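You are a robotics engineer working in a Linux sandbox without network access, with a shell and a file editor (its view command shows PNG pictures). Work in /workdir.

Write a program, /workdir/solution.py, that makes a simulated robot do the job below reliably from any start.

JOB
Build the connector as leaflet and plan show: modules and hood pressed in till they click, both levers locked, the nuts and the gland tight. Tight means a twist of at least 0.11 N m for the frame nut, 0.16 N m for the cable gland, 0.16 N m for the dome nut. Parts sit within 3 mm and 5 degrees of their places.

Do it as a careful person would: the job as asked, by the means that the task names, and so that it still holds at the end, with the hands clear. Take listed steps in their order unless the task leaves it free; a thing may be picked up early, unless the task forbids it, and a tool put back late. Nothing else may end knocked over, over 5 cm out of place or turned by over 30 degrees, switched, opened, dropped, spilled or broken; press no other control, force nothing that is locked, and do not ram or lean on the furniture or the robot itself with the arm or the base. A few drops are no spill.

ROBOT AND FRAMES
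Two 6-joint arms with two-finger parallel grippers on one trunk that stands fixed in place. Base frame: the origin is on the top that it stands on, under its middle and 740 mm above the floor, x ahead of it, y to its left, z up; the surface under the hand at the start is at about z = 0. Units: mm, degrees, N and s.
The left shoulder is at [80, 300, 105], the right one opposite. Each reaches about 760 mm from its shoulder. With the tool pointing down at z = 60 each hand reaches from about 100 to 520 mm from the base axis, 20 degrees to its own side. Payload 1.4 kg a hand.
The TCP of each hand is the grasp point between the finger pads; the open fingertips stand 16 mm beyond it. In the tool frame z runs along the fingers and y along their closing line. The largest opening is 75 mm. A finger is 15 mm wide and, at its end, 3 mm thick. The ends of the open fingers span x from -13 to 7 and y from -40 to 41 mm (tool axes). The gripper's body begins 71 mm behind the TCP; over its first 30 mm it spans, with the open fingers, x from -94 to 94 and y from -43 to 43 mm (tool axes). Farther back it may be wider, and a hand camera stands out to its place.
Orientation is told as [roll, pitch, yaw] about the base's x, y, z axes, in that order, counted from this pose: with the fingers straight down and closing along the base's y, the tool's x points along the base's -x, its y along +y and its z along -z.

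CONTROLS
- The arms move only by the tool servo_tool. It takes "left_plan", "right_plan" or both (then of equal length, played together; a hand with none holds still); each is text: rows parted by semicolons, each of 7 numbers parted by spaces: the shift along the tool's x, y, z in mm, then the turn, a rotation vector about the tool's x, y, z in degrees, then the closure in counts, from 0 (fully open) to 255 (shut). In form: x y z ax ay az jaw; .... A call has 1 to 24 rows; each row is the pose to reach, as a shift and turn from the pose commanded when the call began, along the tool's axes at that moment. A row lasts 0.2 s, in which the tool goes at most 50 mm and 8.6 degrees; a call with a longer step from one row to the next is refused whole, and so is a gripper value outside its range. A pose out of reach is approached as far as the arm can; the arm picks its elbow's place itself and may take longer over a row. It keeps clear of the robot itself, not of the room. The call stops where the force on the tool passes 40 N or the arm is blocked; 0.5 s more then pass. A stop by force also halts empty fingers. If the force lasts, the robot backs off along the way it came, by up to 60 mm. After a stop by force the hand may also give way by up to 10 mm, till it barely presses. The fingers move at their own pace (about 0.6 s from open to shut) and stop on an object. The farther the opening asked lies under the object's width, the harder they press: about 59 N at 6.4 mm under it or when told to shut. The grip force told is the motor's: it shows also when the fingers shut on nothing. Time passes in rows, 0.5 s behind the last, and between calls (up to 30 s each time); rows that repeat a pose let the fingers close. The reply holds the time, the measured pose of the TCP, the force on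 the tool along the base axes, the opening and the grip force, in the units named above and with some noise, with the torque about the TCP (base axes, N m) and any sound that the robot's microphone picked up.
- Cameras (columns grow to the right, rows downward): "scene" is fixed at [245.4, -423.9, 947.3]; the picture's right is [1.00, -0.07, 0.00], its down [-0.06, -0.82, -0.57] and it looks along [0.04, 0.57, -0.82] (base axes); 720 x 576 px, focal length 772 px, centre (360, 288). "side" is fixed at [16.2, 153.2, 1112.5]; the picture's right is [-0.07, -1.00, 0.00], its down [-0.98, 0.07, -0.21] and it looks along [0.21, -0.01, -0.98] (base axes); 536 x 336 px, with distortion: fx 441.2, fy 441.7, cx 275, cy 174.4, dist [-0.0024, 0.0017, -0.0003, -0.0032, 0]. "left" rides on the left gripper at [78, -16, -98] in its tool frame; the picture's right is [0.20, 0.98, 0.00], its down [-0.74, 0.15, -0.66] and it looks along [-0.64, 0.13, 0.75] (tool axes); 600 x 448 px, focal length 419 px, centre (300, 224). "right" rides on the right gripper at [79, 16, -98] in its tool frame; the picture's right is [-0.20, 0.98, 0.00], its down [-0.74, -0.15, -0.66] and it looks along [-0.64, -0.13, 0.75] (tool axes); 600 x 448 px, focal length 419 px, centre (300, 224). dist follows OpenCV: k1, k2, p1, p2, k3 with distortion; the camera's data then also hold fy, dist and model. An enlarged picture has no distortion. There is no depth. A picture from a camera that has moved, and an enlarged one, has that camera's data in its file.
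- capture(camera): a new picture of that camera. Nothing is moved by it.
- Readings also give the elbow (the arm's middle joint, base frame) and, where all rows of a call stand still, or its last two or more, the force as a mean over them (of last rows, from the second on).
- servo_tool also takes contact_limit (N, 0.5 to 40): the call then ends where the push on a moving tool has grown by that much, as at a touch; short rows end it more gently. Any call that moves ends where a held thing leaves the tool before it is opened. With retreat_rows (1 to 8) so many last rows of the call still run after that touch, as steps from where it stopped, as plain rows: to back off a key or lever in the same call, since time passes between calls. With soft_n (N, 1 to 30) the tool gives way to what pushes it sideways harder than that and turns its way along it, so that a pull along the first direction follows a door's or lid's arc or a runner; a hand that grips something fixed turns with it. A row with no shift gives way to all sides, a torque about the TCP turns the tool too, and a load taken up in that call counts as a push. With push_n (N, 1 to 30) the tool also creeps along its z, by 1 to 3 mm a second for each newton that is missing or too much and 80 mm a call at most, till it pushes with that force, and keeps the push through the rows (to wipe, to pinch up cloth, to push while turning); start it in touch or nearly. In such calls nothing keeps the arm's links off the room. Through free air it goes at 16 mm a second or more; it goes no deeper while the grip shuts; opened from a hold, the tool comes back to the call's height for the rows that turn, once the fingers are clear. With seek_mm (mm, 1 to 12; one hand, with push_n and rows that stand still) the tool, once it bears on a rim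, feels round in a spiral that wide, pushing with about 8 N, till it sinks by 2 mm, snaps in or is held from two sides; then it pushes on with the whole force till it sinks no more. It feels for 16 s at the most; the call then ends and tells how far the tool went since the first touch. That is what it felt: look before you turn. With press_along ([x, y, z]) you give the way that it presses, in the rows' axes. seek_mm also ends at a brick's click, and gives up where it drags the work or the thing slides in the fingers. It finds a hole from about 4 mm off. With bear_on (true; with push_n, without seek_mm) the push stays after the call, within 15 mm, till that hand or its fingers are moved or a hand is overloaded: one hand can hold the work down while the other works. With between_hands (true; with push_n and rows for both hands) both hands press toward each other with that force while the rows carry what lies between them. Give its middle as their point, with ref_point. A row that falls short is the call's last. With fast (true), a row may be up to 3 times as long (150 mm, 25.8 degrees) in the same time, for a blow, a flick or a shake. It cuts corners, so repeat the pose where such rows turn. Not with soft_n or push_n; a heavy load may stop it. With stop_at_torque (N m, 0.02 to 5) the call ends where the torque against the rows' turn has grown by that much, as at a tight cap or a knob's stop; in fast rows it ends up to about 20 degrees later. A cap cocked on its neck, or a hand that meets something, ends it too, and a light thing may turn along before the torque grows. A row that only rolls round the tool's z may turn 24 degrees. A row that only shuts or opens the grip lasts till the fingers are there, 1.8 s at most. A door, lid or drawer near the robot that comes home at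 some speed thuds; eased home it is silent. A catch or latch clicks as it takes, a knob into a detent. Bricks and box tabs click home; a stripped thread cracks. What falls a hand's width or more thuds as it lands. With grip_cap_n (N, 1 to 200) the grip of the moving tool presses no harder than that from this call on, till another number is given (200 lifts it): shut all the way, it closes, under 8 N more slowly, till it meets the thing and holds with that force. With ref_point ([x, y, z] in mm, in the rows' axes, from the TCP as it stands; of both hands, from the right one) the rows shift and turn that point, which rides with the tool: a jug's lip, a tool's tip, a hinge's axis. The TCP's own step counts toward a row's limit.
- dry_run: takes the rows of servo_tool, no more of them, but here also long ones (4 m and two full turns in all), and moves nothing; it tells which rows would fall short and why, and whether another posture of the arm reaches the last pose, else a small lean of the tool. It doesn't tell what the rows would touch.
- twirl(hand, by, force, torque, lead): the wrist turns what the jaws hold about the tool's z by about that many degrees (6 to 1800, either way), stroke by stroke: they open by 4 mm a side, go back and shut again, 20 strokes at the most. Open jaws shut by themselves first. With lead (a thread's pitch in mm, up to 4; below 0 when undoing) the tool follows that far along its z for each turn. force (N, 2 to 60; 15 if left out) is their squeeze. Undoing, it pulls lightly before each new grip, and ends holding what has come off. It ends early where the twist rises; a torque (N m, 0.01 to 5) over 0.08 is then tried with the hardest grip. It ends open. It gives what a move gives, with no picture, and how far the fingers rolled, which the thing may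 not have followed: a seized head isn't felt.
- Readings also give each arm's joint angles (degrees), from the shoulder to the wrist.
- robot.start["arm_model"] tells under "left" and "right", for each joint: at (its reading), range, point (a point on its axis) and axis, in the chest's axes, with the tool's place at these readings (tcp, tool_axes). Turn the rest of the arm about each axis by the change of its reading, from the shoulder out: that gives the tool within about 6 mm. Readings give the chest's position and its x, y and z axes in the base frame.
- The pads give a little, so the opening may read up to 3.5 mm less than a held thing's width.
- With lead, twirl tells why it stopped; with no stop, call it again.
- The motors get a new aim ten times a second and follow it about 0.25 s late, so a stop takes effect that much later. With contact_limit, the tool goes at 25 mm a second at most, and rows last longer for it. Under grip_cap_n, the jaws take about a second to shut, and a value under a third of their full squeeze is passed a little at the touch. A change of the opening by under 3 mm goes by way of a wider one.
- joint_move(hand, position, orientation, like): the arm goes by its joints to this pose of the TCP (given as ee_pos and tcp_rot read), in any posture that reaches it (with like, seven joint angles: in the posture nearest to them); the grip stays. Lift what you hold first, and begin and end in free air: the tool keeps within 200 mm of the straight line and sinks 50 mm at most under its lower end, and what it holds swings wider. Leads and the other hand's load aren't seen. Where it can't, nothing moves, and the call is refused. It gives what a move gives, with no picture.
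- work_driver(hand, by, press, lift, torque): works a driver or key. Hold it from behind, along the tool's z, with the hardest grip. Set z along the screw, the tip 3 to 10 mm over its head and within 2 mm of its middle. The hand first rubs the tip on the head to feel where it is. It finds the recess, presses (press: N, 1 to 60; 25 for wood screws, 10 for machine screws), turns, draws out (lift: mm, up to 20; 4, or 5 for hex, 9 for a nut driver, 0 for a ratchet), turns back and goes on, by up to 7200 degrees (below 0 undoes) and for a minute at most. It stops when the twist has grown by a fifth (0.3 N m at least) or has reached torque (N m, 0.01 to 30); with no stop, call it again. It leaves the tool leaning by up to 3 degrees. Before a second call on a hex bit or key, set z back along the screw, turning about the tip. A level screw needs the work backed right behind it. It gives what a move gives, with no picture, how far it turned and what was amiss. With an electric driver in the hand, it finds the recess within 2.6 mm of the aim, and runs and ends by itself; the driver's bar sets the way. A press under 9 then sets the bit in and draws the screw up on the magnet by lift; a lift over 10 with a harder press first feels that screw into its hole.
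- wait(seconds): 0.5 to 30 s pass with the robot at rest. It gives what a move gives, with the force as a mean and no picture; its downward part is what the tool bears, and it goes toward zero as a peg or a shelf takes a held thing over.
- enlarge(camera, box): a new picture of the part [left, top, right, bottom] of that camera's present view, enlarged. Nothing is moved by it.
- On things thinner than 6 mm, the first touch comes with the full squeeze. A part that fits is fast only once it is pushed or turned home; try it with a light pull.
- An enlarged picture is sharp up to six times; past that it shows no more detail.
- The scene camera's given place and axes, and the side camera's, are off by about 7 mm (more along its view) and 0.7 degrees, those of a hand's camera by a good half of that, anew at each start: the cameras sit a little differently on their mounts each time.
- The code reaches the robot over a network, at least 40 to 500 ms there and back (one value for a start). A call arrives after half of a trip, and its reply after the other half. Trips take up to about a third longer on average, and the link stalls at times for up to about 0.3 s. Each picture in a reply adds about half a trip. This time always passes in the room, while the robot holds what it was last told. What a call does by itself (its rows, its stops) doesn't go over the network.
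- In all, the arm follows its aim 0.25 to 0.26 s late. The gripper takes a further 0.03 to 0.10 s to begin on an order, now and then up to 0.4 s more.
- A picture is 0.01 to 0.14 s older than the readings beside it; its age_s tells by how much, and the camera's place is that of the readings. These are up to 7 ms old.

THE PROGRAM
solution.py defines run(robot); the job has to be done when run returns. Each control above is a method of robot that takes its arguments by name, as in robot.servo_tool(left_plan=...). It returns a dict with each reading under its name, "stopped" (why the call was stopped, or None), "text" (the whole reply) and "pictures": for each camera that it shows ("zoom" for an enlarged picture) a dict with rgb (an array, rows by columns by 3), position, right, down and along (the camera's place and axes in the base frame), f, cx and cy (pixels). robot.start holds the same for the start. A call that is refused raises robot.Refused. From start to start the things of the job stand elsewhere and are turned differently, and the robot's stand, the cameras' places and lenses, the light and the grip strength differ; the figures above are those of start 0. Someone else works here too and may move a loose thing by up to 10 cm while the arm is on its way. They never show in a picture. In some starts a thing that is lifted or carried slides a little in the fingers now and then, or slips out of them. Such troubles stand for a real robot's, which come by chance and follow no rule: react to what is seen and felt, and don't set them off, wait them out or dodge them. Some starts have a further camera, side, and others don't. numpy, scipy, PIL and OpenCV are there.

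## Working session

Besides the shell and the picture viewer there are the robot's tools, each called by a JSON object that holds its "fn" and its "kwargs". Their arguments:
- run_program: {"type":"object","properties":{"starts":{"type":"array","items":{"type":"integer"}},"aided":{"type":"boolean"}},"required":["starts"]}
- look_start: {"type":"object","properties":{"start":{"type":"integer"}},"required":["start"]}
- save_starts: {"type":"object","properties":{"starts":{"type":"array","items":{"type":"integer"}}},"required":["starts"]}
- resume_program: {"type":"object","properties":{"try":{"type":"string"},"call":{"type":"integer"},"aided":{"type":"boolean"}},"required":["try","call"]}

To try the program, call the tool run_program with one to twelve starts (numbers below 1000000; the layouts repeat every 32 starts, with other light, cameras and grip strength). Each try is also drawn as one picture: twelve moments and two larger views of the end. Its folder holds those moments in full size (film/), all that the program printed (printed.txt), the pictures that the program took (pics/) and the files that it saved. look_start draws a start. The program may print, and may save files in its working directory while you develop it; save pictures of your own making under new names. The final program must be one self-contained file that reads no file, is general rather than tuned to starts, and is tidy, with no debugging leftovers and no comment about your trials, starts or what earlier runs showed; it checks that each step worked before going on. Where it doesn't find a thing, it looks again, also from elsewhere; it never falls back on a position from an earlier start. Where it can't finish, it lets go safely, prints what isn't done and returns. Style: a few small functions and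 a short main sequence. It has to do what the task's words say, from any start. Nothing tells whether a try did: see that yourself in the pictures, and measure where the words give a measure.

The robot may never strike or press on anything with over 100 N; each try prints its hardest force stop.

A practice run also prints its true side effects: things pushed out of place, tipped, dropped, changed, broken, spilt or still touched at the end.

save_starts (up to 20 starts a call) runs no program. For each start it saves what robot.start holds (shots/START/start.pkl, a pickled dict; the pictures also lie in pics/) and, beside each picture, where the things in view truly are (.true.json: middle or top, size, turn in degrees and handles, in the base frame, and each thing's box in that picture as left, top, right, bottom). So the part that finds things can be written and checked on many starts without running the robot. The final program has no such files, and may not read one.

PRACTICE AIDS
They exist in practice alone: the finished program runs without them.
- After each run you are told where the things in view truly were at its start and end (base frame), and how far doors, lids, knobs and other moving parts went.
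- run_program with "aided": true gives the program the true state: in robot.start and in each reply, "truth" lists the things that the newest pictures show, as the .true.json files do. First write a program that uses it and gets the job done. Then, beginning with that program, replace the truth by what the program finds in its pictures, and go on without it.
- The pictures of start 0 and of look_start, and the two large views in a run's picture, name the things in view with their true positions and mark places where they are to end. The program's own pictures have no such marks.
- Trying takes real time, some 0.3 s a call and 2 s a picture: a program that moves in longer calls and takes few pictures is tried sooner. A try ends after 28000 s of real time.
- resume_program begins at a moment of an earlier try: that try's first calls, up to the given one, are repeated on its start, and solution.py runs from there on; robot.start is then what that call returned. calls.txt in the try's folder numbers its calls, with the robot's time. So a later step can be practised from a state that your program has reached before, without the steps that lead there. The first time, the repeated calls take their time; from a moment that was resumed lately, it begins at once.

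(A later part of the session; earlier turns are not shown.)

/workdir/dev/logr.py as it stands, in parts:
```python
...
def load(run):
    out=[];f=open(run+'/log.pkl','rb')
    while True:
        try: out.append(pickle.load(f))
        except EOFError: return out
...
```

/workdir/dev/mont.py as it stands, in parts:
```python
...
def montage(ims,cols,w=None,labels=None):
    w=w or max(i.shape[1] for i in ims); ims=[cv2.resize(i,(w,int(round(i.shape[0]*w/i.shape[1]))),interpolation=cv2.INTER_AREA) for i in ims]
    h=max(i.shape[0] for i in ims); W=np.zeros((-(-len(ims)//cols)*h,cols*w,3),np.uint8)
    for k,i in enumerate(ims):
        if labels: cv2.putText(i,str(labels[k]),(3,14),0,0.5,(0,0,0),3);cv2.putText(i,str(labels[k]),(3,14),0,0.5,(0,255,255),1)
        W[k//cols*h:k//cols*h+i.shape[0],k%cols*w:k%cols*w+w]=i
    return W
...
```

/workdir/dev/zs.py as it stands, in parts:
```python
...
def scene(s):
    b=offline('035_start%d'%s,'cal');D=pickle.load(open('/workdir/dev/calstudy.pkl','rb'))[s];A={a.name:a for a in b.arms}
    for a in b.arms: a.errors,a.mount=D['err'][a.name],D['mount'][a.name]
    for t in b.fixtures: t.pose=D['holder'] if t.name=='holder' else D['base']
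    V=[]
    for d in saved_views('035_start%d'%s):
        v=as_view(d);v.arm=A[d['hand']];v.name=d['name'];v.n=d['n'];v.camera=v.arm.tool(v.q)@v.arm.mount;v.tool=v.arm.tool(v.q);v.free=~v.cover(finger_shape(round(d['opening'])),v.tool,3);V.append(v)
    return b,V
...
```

```bash
cd /workdir && cat dev/harness.py && cat dev/x_lib.py && cat dev/m_sv.py && ls dev
```

```text
# ==== dev harness
import sys, pickle, time, io, os, traceback
sys.path.insert(0,'/workdir/dev')
from logr import Log
DEV={'out':None,'robot':None,'n':0}
def _fmt(a):
    if isinstance(a,(float,np.floating)): return '%.2f'%a
    if isinstance(a,np.ndarray): return '['+' '.join(('%.2f'%v if abs(v)<10 else '%.1f'%v) for v in a.ravel())+']'
    return str(a)
def note(*a):
    print(('#%d '%DEV['robot'].n if DEV['robot'] else '')+' '.join(_fmt(x) for x in a),file=DEV['out'] or sys.stdout,flush=True)
def draw(view,items,k=1):
    im=cv2.resize(view.rgb[:,:,::-1],None,fx=k,fy=k,interpolation=cv2.INTER_CUBIC)
    for i,(shape,T) in enumerate(items):
        if T is None: continue
        for u in view.samples(view.edges(shape,T),T)[1]: cv2.circle(im,tuple(((u+.5)*k*16-8).astype(int).tolist()),10,((0,255,0),(255,0,255),(0,255,255))[i%3],-1,cv2.LINE_AA,4)
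    return im
def show(name,view,*items):
    if DEV['robot']:
        cv2.imwrite('s%04d_%s.jpg'%(DEV['robot'].n,name),draw(view,items))
        with open('views.pkl','ab') as f: pickle.dump(dict(n=DEV['robot'].n,name=name,png=cv2.imencode('.png',view.rgb)[1],f=view.f,c=view.centre,camera=view.camera,tool=view.tool,q=view.q,opening=view.arm.opening,hand=view.arm.name,poses=[T for _,T in items]),f)
def saved_views(run):
    f=open(f'/workdir/runs/{run}/views.pkl','rb')
    while True:
        try: d=pickle.load(f)
        except EOFError: return
        yield d
def as_view(d):
    v=View(dict(rgb=cv2.imdecode(d['png'],1),f=d['f'],cx=d['c'][0]+.5,cy=d['c'][1]+.5),d['camera']);v.tool=d['tool'];v.q=d['q'];v.arm=type('A',(),dict(opening=d['opening'],name=d['hand']))
    v.free=~v.cover(finger_shape(round(d['opening'])),v.tool,3);return v
class _P(pickle.Pickler):
    def persistent_id(s,o):
        if o is DEV['robot']: return 'robot'
        if isinstance(o,dict) and 'pictures' in o: return 'none'
        if isinstance(o,(Shape,)) or type(o).__name__=='Kind':
            for k,v in globals().items():
                if v is o: return 'G'+k
        if isinstance(o,type) and o.__name__ in globals() and globals()[o.__name__] is o and o.__module__==Arm.__module__: return 'G'+o.__name__
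class _U(pickle.Unpickler):
    def persistent_load(s,k): return DEV['robot'] if k=='robot' else None if k=='none' else globals()[k[1:]]
def checkpoint(name,bench):
    if DEV['robot']:
        with open('ck_%s.pkl'%name,'wb') as f: _P(f).dump(bench)
        note('CHECKPOINT',name,'clock',DEV['robot'].clock,'cpu',time.process_time())
def restore(path):
    b=_U(open(path,'rb')).load()
    return b
def begin(robot,n=0):
    robot=Log(robot);robot.n=n;DEV.update(out=open('dbg.txt','w'),robot=robot);return robot
NAMES={'module frame':'frame','connector hood':'hood','cable gland':'gland','sealing bung':'bung'}
def start_no(): return int(os.getcwd().split('start')[-1].split('_')[0])
def true_base(lay):
    from ortho import BY
    return pose(348.5,-231,rz=45) if lay==15 else pose(283,-10 if lay==26 else BY[lay])
def from_truth(bench,lay):
    TR=pickle.load(open('/workdir/truth_all.pkl','rb'))[lay];W=bench.base.pose@inv(true_base(lay))
    bench.fixtures=[t for t in bench.fixtures if t.name!='unsurveyed']
    for t in TR:
        n=NAMES.get(t['name'],t['name'])
        if n in KINDS: bench.parts.append(Part(KINDS[n],W@pose(*t['centre'][:2],t['foot_top_z'][0],rz=t['yaw']-90*(n in('frame','hood')))))
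        if n in('leaflet','module plan'): bench.fixtures.append(Thing(n,LEAFLET if n=='leaflet' else PLAN,W@pose(*t['centre'][:2],rz=t['yaw']+90)@pose(-t['size'][1]/2)))
def resume(robot,path,n):
    robot=begin(robot,n);bench=restore(path)
    for a in bench.arms:
        if a.name+'_ee_pos' in robot.start: a.read(robot.start)
        if a.name+'_ee_pos' in robot.start: a.anchor()
    return robot,bench
def extras(r):
    d={k:(v[:110] if isinstance(v,str) else v) for k,v in r.items() if not any(k.startswith(x) for x in('left_','right_','chest','text','pictures','truth','left joints','right joints','stopped in','clock','arm_model')) and v is not None}
    w=DEV.get('watch')
    if w and 'truth' in r: d['T']=[(*map(int,t['centre']),*((t['now'],) if 'now' in t else (int(t['yaw']),t['tilt']))) for t in r['truth'] if any(n in t['name'] for n in w) and t['centre'][2]>30]
    return d
def offline(run,ck):
    R=type('R',(),dict(n=0,Refused=Exception));DEV['robot']=R;b=restore(f'/workdir/runs/{run}/ck_{ck}.pkl');DEV['robot']=None;return b
def why(bench,arm,q,opening=None):
    hand,links=arm.balls(q,opening);balls=np.vstack([hand,links[6:]-(0,0,0,8)]);out=[]
    for n,s,T in [('room',ROOM,np.eye(4))]+[(t.name,t.shape,t.pose) for t in bench.fixtures+bench.parts if t.pose is not None]:
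        d=Shape().plus(s,T).distance(balls[:,:3])-balls[:,3];out.append((round(d.min(),1),n,int(d.argmin())-len(hand)))
    o=bench.other(arm);return sorted(out)[:3],round(ball_gap(balls,np.vstack(o.balls(o.q))[-45:])-10),round(ball_gap(hand,links[:9])+10),round(spare(q))
def watch(*n): DEV['watch']=n
def fetch(bench,name,seat,rise,k=0,leans=LEANS):
    part=[p for p in bench.parts if p.name==name and p.seat is None][k]
    plans=[(*plan_move(bench,a,part,[bench.base.pose@seat],rise,leans),a) for a in bench.arms]
    note([p[0] for p in plans]);cost,grasp,width,goal,arm=best_of(plans);note(arm.name,arm.joints(goal@grasp))
    take(bench,arm,part,grasp,width)
    bench.go(arm,arm.joints(pose(z=rise)@goal@inv(part.in_hand)))
    return arm,part,inv(bench.base.pose)@goal,width
def leave(bench,arm,part,seat,width,rise=40):
    arm.set_jaws(width+8);arm.load=None;part.seat=seat;part.pose=bench.base.pose@seat;arm.line(pose(z=rise)@arm.tool())
    v=arm.look(part.pose[:3,3],70);show('left',v,(assembly(bench),bench.base.pose))
def lower(bench,arm,part,seat,h0):
    T=line_up(bench,arm,part,seat);arm.settle(pose(z=h0)@T,.7,3)
    T=line_up(bench,arm,part,seat);arm.settle(pose(z=h0)@T,.5,4)
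    return T
def arc(bench,arm,centre,width,leans=(0,),skip=()):
    obstacles=bench.obstacles(*skip);best=(0,)
    for lean in leans:
        G=grasp_pose((0,0,0),lean);ok=[awkwardness(bench,arm,pose(*centre,rz=a)@G,1,width+9,obstacles)<np.inf and arm.joints(pose(*centre,rz=a)@G)[5] for a in range(0,360,10)]
        for s in range(36):
            n=0
            while n<35 and ok[(s-n)%36] and (n==0 or abs(ok[(s-n)%36]-ok[(s-n+1)%36])<40): n+=1
            if min(n,16)-abs(lean)/12>best[0]: best=(min(n,16)-abs(lean)/12,lean,s*10,(min(n,16)-1)*10)
    note('arc',best);_,lean,a0,span=best
    return [pose(*centre,rz=a0-k)@grasp_pose((0,0,0),lean) for k in np.linspace(0,span,int(span/7.5)+1)]
def strokes(bench,arm,poses,width,count,torque,sink=1.5,stops=3):
    for k in range(count):
        arm.set_jaws(width+9)
        i=int(np.argmin([norm(gap(arm.tool(),T)) for T in poses]))
        arm.trace(poses[i::-1]);arm.settle(poses[0],.8,2)
        arm.set_jaws(0);note('grip',arm.opening,gap(arm.tool(),poses[0]))
        ok=arm.trace([pose(z=-sink*min(1,j/3))@T for j,T in enumerate(poses)][1:],stop_at_torque=torque)
        note('stroke',k,gap(poses[0],arm.tool())[5],ok);stops-=not ok
        if not stops: return
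def see_work(bench,arm,view):
    work=assembly(bench)
    T,share,_=view.fit(work,bench.base.pose,leeway((3,3,2,.6,.6,.6)),(12,8,6,4,3,2,2));note('work',share,gap(bench.base.pose,T));show('work',view,(work,T));return T
def strokes(bench,arm,poses,width,count,torque,sink=1.5,stops=3):
    for k in range(count):
        arm.set_jaws(width+16)
        i=int(np.argmin([norm(gap(arm.tool(),T)) for T in poses]))
        arm.trace(poses[i::-1]);arm.settle(poses[0],.8,2)
        arm.set_jaws(0);note('grip',arm.opening,gap(arm.tool(),poses[0]))
        i=short=0
        while i<len(poses)-2:
            T0=arm.tool();ok=arm.trace([pose(z=-sink)@T for T in poses[i+1:]],stop_at_torque=torque)
            by=norm(gap(T0,arm.tool())[3:]);note('stroke',k,by,ok)
            if ok: break
            short=short+1 if by<15 else 0
            if short==stops-1: return
            i=int(np.argmin([norm(gap(arm.tool(),T)[3:]) for T in poses]))
def overtwist(arm,centre,steps):
    T0=arm.tool();tot=0
    for d in steps:
        tot+=d;arm.follow([arm.joints(about(centre,(0,0,-tot))@T0)])
        note('   cmd',tot,'hand',norm(gap(T0,arm.tool())[3:]),'Tz',arm.reading('ft_torque')[2])
def run(robot):
    robot=begin(robot);bench=Bench(robot)
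    try:
        calibrate(bench);checkpoint('cal',bench)
        lay=start_no()%32
        TR=pickle.load(open('/workdir/truth_all.pkl','rb'))[lay];W=bench.base.pose@inv(true_base(lay))
        todo={i:(apply(W,t['centre']),2) for i,t in enumerate(TR) if NAMES.get(t['name'],t['name']) in KINDS}
        for at in((230,175,40),(240,-250,40)):
            v=view_of(bench,apply(bench.base.pose,at),(400,460))
            if v: show('board',v)
        k=0
        for v in sweep(bench,np.exp(-(CELLS[:,1]/500)**2-(CELLS[:,0]/250)**2)):
            show('sweep',v);k+=1
            for i,(c,n) in todo.items():
                if n and in_sight(v,c[None],bench.obstacles(bench.unsurveyed))[0]:
                    todo[i]=(c,n-1);show('zoom%d'%i,v.arm.look(c,KINDS[NAMES.get(TR[i]['name'],TR[i]['name'])].radius+25))
            if k>15: break
        print(k,robot.clock,robot.n,time.process_time())
    except Exception: traceback.print_exc(file=sys.stdout)
__pycache__
arm_2left.pkl
arm_5left.pkl
arm_5right.pkl
armerr.py
basefit.pkl
calls.py
calq.py
calstudy.pkl
calstudy.py
calstudy2.py
col.pkl
colstat.py
finger.pkl
fit_base.py
fit_finger.py
fitdims.py
harness.py
joint.pkl
joint.py
kin.py
lag.py
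logr.py
m_cal.py
m_sv.py
m_x.py
mont.py
ortho.py
prof.py
rect.py
sol.py
t_board.py
t_look.py
t_mount.py
t_rec.py
vis.py
x_lib.py
zs.py
```

```bash
cd /workdir && cat dev/zs.py dev/t_rec.py dev/t_board.py dev/calls.py dev/mont.py; cat runs/030_start2/solution.py | tail -60
```

```text
import sys;sys.path.insert(0,'/workdir/dev')
from sol import *;from mont import montage
TRUTH=pickle.load(open('/workdir/truth_all.pkl','rb'))
STARTS=[0,3,4,6,11,14,15,20,22,31]
def zooms(s):
    for d in saved_views('035_start%d'%s):
        if d['name'].startswith('zoom'): yield d,TRUTH[s][int(d['name'][4:])]
def crop(d,t,s,b,r=32):
    v=as_view(d);c=apply(b.base.pose@inv(true_base(s)),t['centre']);u=v.pixels(c);k=r*v.f/norm(c-v.camera[:3,3])
    return cv2.getRectSubPix(v.rgb[:,:,::-1].copy(),(int(2*k),int(2*k)),tuple(u.tolist()))
if __name__=='__main__':
    ims=[];lab=[]
    for s in STARTS:
        b=offline('035_start%d'%s,'cal')
        for d,t in zooms(s):
            if eval(sys.argv[1]): ims.append(crop(d,t,s,b));lab.append('%d %s %d'%(s,t['name'][:3],t['tilt']))
    cv2.imwrite('/workdir/pics/m.png',montage(ims[:int(sys.argv[4])],int(sys.argv[2]),int(sys.argv[3]),lab))
def scene(s):
    b=offline('035_start%d'%s,'cal');D=pickle.load(open('/workdir/dev/calstudy.pkl','rb'))[s];A={a.name:a for a in b.arms}
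    for a in b.arms: a.errors,a.mount=D['err'][a.name],D['mount'][a.name]
    for t in b.fixtures: t.pose=D['holder'] if t.name=='holder' else D['base']
    V=[]
    for d in saved_views('035_start%d'%s):
        v=as_view(d);v.arm=A[d['hand']];v.name=d['name'];v.n=d['n'];v.camera=v.arm.tool(v.q)@v.arm.mount;v.tool=v.arm.tool(v.q);v.free=~v.cover(finger_shape(round(d['opening'])),v.tool,3);V.append(v)
    return b,V
def enter(b,v):
    v.arm.q=v.q;v.arm.opening=0;b.other(v.arm).q=PARKED
def scene2(s):
    b,V=scene(s);b.holder=b.fixtures[1]
    for a in b.arms:
        vs=[v for v in V if v.arm is a and v.name=='cal']
        a.table=table_shade(vs) if vs else np.array([.12,-.14])
    return b,V
def true_pose(b,s,t):
    k=KINDS[NAMES.get(t['name'],t['name'])];return k,apply(b.base.pose@inv(true_base(s)),t['centre'])
import sys;sys.path.insert(0,'/workdir/dev')
from zs import *
DEV['out']=open('/dev/null','w')
ims=[];lab=[];R={};rng=np.random.default_rng(0)
for s in eval(sys.argv[1]):
    b,V=scene2(s)
    for v in V:
        if not v.name.startswith('zoom'): continue
        t=TRUTH[s][int(v.name[4:])];k,c=true_pose(b,s,t)
        v.hiders=b.obstacles(b.unsurveyed)
        p=c+[*rng.normal(0,2,2),0]
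        L,_,T=recognise(b,v,[k],p,9 if k.radius<50 else 20)
        rivals=[x for x in KINDS.values() if x is not k and (x.radius>50)==(k.radius>50) and colours(v)[x.colour][v.cover(k.shape,T)].mean()>.15] if T is not None else []
        L2,k2,_=recognise(b,v,rivals,p,9 if k.radius<50 else 20)
        tilt=np.degrees(np.arccos(T[2,2])) if T is not None else -1;err=norm(apply(T,k.middle)-c) if T is not None else -1
        R.setdefault(k.name,[]).append((L,L2))
        if L<.6 or L2>L-.15 or abs(tilt-t['tilt'])>6 or err>7:
            print(s,v.n,k.name,'L %.2f rival %.2f %s tilt %d/%d err %.1f'%(L,L2,k2 and k2.name,tilt,t['tilt'],err));ims.append(draw(v,[(k.shape,T)]));lab.append('%d %d'%(s,v.n))
        v.__dict__.pop('edge_maps',0)
for k,x in R.items(): print(k,len(x),np.percentile(np.array(x)[:,0],[0,10,50]),np.max(np.array(x)[:,1]).round(2))
if ims: cv2.imwrite('pics/%s.png'%sys.argv[2],montage(ims,5,360,lab))
import sys;sys.path.insert(0,'/workdir/dev')
from zs import *
ims=[]
for s in STARTS:
    b,V=scene2(s);print(s,[a.table for a in b.arms],[(t['name'],gap(true_base(s),pose(*t['centre'][:2],rz=t['yaw']+90)@pose(-t['size'][1]/2))[[0,1,5]]) for t in TRUTH[s] if t['name'] in('leaflet','module plan')])
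    vs=[v for v in V if v.name=='cal']
    B=[find_board(b,n,sh,b.base.pose@pose(*at),vs) for n,sh,at in(('leaflet',LEAFLET,(200,175)),('plan',PLAN,(210,-250)))]
    ims+=[draw(v,[(x.shape,x.pose) for x in B if x]) for v in V if v.name=='board']
cv2.imwrite('pics/m.png',montage(ims,5,360))
import sys;sys.path.insert(0,'/workdir/dev')
import logr,glob,re
run=glob.glob('/workdir/runs/'+sys.argv[1]+'*')[0];a,b=int(sys.argv[2]),int(sys.argv[3]);h=sys.argv[4] if len(sys.argv)>4 else 'left'
for n,name,kw,d,t in logr.load(run):
    if a<=n<=b:
        extra={k:v for k,v in d.items() if not re.match('left_|right_|chest|text|pictures|clock|truth|arm_model|taken',k) and v is not None}
        plan=kw.get(h+'_plan','').split(';')
        print(n,name,len(plan),plan[-1],{k:v for k,v in kw.items() if 'plan' not in k and k not in('box','camera')},'|',d.get('clock'),d.get(h+'_ee_pos'),d.get(h+'_grip_width'),d.get(h+'_contact_force'),extra if name not in('enlarge','capture') else '')
import sys,cv2,numpy as np
def montage(ims,cols,w=None,labels=None):
    w=w or max(i.shape[1] for i in ims); ims=[cv2.resize(i,(w,int(round(i.shape[0]*w/i.shape[1]))),interpolation=cv2.INTER_AREA) for i in ims]
    h=max(i.shape[0] for i in ims); W=np.zeros((-(-len(ims)//cols)*h,cols*w,3),np.uint8)
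    for k,i in enumerate(ims):
        if labels: cv2.putText(i,str(labels[k]),(3,14),0,0.5,(0,0,0),3);cv2.putText(i,str(labels[k]),(3,14),0,0.5,(0,255,255),1)
        W[k//cols*h:k//cols*h+i.shape[0],k%cols*w:k%cols*w+w]=i
    return W
if __name__=='__main__':
    cols,w=int(sys.argv[1]),int(sys.argv[2]);fs=sys.argv[3:]
    cv2.imwrite('/workdir/pics/m.png',montage([cv2.imread(f) for f in fs],cols,w,[f.split('/')[-1][:-4] for f in fs]))
        d=Shape().plus(s,T).distance(balls[:,:3])-balls[:,3];out.append((round(d.min(),1),n,int(d.argmin())-len(hand)))
    o=bench.other(arm);return sorted(out)[:3],round(ball_gap(balls,np.vstack(o.balls(o.q))[-45:])-10),round(ball_gap(hand,links[:9])+10),round(spare(q))

def watch(*n): DEV['watch']=n
def fetch(bench,name,seat,rise,k=0,leans=LEANS):
    part=[p for p in bench.parts if p.name==name and p.seat is None][k]
    plans=[(*plan_move(bench,a,part,[bench.base.pose@seat],rise,leans),a) for a in bench.arms]
    note([p[0] for p in plans]);cost,grasp,width,goal,arm=best_of(plans);note(arm.name,arm.joints(goal@grasp))
    take(bench,arm,part,grasp,width)
    bench.go(arm,arm.joints(pose(z=rise)@goal@inv(part.in_hand)))
    return arm,part,inv(bench.base.pose)@goal,width
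def leave(bench,arm,part,seat,width,rise=40):
    arm.set_jaws(width+8);arm.load=None;part.seat=seat;part.pose=bench.base.pose@seat;arm.line(pose(z=rise)@arm.tool())
    v=arm.look(part.pose[:3,3],70);show('left',v,(assembly(bench),bench.base.pose))
def lower(bench,arm,part,seat,h0):
    T=line_up(bench,arm,part,seat);arm.settle(pose(z=h0)@T,.7,3)
    T=line_up(bench,arm,part,seat);arm.settle(pose(z=h0)@T,.5,4)
    return T
def arc(bench,arm,centre,width,leans=(0,),skip=()):
    obstacles=bench.obstacles(*skip);best=(0,)
    for lean in leans:
        G=grasp_pose((0,0,0),lean);ok=[awkwardness(bench,arm,pose(*centre,rz=a)@G,1,width+9,obstacles)<np.inf and arm.joints(pose(*centre,rz=a)@G)[5] for a in range(0,360,10)]
        for s in range(36):
            n=0
            while n<35 and ok[(s-n)%36] and (n==0 or abs(ok[(s-n)%36]-ok[(s-n+1)%36])<40): n+=1
            if min(n,16)-abs(lean)/12>best[0]: best=(min(n,16)-abs(lean)/12,lean,s*10,(min(n,16)-1)*10)
    note('arc',best);_,lean,a0,span=best
    return [pose(*centre,rz=a0-k)@grasp_pose((0,0,0),lean) for k in np.linspace(0,span,int(span/7.5)+1)]
def strokes(bench,arm,poses,width,count,torque,sink=1.5,stops=3):
    for k in range(count):
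        arm.set_jaws(width+9)
        i=int(np.argmin([norm(gap(arm.tool(),T)) for T in poses]))
        arm.trace(poses[i::-1]);arm.settle(poses[0],.8,2)
        arm.set_jaws(0);note('grip',arm.opening,gap(arm.tool(),poses[0]))
        ok=arm.trace([pose(z=-sink*min(1,j/3))@T for j,T in enumerate(poses)][1:],stop_at_torque=torque)
        note('stroke',k,gap(poses[0],arm.tool())[5],ok);stops-=not ok
        if not stops: return
def see_work(bench,arm,view):
    work=assembly(bench)
    T,share,_=view.fit(work,bench.base.pose,leeway((3,3,2,.6,.6,.6)),(12,8,6,4,3,2,2));note('work',share,gap(bench.base.pose,T));show('work',view,(work,T));return T
def run(robot):
    robot,bench=resume(robot,'/workdir/runs/029_start2/ck_hooded.pkl',485)
    try:
        arm=bench.arms[0];watch('lock');bench.base.shape=BASE.plus(LEVER,lever_pose(1,0)).plus(LEVER,lever_pose(-1,0))
        for side in (1,-1):
            obstacles=bench.obstacles();plans=[]
            for lean,turn in product((15,25,35,45),(0,180)):
                G=pose(rz=90-90*side)@pose(rx=-lean)@pose(rz=90+turn)@DOWN@pose(z=-8)
                at=lambda a,G=G:bench.base.pose@pose(*apply(lever_pose(side,a),(0,99,37)))@G
                plans.append((sum(awkwardness(bench,arm,at(a),30,72,obstacles) for a in (0,35)),lean,turn,at))
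            note([p[:3] for p in plans]);at=best_of(plans)[3]
            arm.set_jaws(75);bench.go(arm,arm.joints(at(0)@pose(z=-50)));v=arm.look();W=see_work(bench,arm,v);D=W@inv(bench.base.pose)
            arm.settle(D@at(0)@pose(z=-30),1.5);arm.settle(D@at(0),1);arm.set_jaws(0);arm.anchor()
            D=arm.tool()@inv(at(0))
            for a in (8,16,22,27,31,35,39,43,47,52,58):
                arm.follow([arm.joints(D@at(a))],40)
                if norm(arm.force)>25 or arm.sounds and a>40: break
            arm.anchor();arm.set_jaws(75);arm.line(arm.tool()@pose(z=-50));bench.base.shape=BASE.plus(LEVER,lever_pose(1,35)).plus(LEVER,lever_pose(-1,35*(side<0)));see_work(bench,arm,arm.look())
        checkpoint('locked',bench)
    except Exception: traceback.print_exc(file=sys.stdout)
```

View /workdir/start0/pics/000_scene.png

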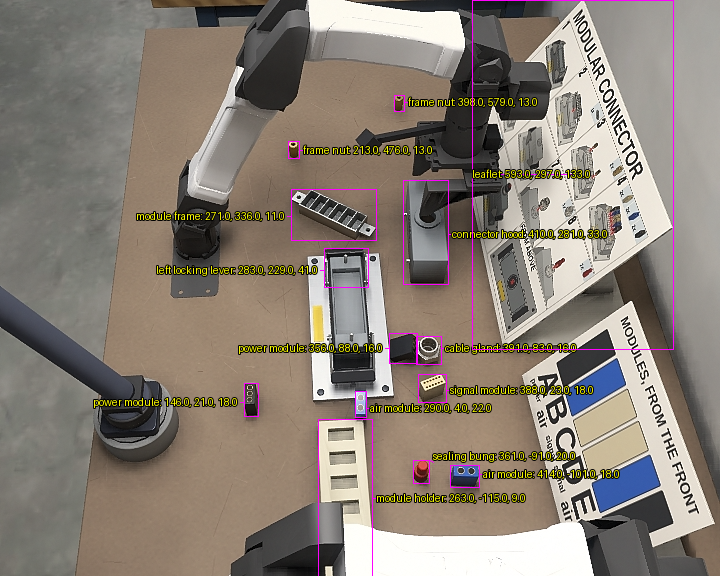

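```bash
cd /workdir && cat > /tmp/pl.py <<'E'
import sys,json,glob,cv2,pickle
sys.path.insert(0,'dev');from mont import montage
ims=[];lab=[]
T=pickle.load(open('truth_all.pkl','rb'))
print(sorted({t['name'] for s in T for t in T[s]}) if isinstance(T,dict) else sorted({t['name'] for s in T for t in s}))
for s in range(32):
    best=None
    for f in glob.glob(f'shots/{s}/pics/*.true.json'):
        d=json.load(open(f));L=d if isinstance(d,list) else d.get('things',d)
        for t in L:
            if t['name']=='module plan':
                b=[int(x) for x in t['box']];a=(b[2]-b[0])*(b[3]-b[1])*(3 if 'scene' in f else 1)
                if best is None or a>best[0]: best=(a,f,b)
    if best:
        im=cv2.imread(best[1].replace('.true.json','.png'));b=best[2];ims.append(cv2.resize(im[max(b[1],0):b[3],max(b[0],0):b[2]],(150,150)));lab.append(s)
cv2.imwrite('pics/m.png',montage(ims,8,150,lab))
E
python3 /tmp/pl.py
```

```text
['air module', 'cable gland', 'connector hood', 'dome nut', 'frame nut', 'leaflet', 'left locking lever', 'module frame', 'module holder', 'module plan', 'power module', 'right locking lever', 'sealing bung', 'signal module']Traceback (most recent call last):
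  File "/tmp/pl.py", line 12, in <module>
    b=[int(x) for x in t['box']];a=(b[2]-b[0])*(b[3]-b[1])*(3 if 'scene' in f else 1)
                       ~^^^^^^^
KeyError: 'box'
```

View /workdir/pics/m.png

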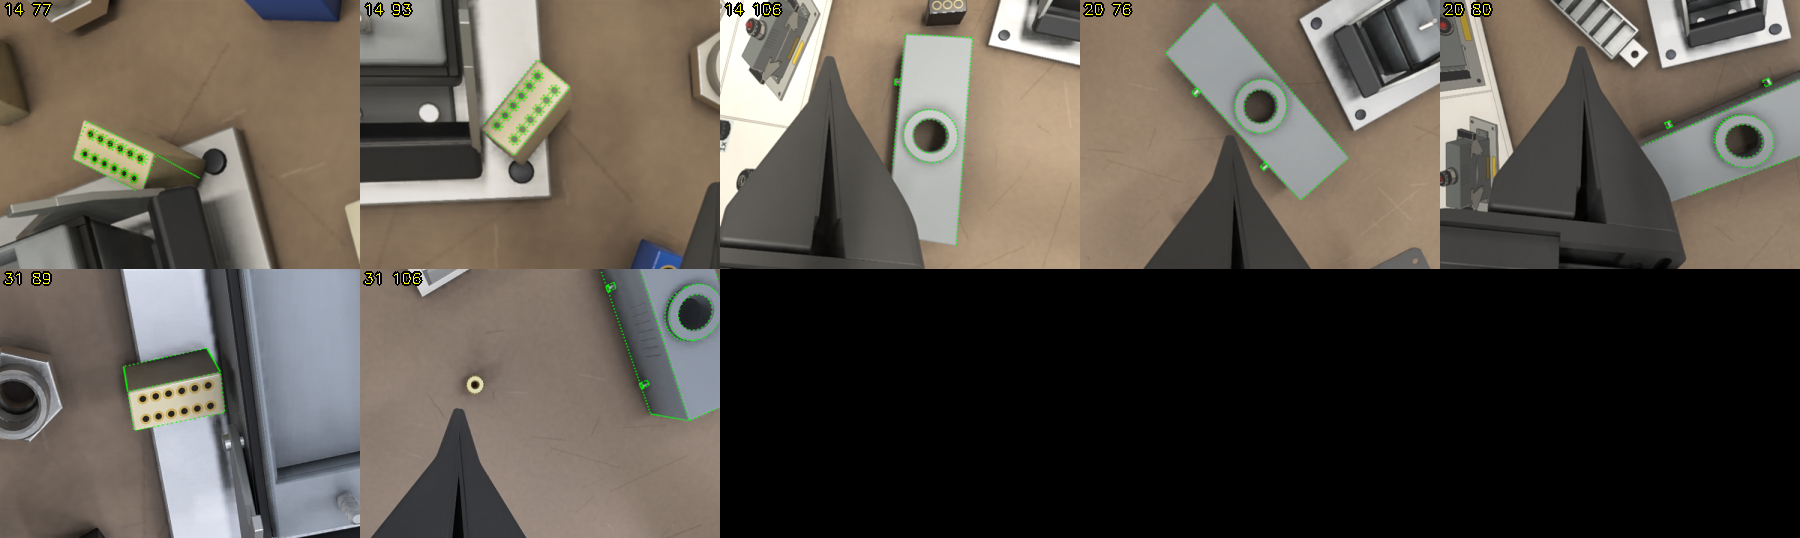

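```bash
cd /workdir && python3 -c "
import json,glob
d=json.load(open(glob.glob('shots/3/pics/*scene.true.json')[0]));L=d if isinstance(d,list) else d.get('things',d);print([t for t in L if 'plan' in t['name'] or 'air' in t['name']])"
K=$(python3 -c "
import json,glob
d=json.load(open(glob.glob('shots/3/pics/*scene.true.json')[0]));L=d if isinstance(d,list) else d.get('things',d);print([k for k in L[0] if 'box' in k][0])"); sed -i "s/t\['box'\]/t['$K']/" /tmp/pl.py; python3 /tmp/pl.py
```

```text
[{'name': 'air module', 'centre': [173.0, -163.0, 18.0], 'size': [14.0, 31.0, 36.0], 'yaw': -5.0, 'tilt': 0, 'foot_top_z': [0.0, 36.0], 'box': [341, 255, 352, 279]}, {'name': 'air module', 'centre': [190.0, -314.0, 18.0], 'size': [14.0, 31.0, 36.0], 'yaw': 86.0, 'tilt': 0, 'foot_top_z': [0.0, 36.0], 'box': [305, 202, 322, 221]}]
['air module', 'cable gland', 'connector hood', 'dome nut', 'frame nut', 'leaflet', 'left locking lever', 'module frame', 'module holder', 'module plan', 'power module', 'right locking lever', 'sealing bung', 'signal module']Traceback (most recent call last):
  File "/tmp/pl.py", line 12, in <module>
    b=[int(x) for x in t['box']];a=(b[2]-b[0])*(b[3]-b[1])*(3 if 'scene' in f else 1)
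                       ~^^^^^^^
KeyError: 'box'
```

View /workdir/pics/m.png

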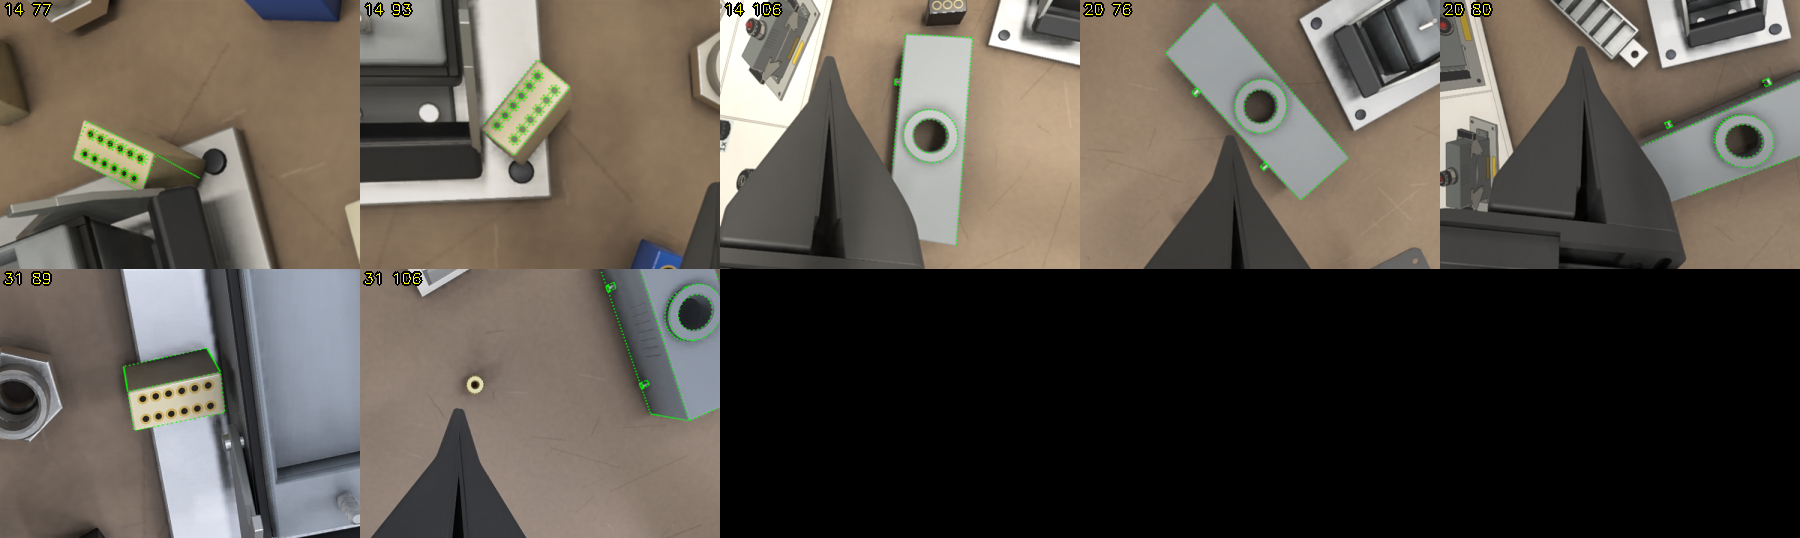

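```bash
cd /workdir && sed -i "s/if t\['name'\]=='module plan':/if t['name']=='module plan' and 'box' in t:/" /tmp/pl.py; python3 /tmp/pl.py >/dev/null && echo ok
```

```text
ok
```

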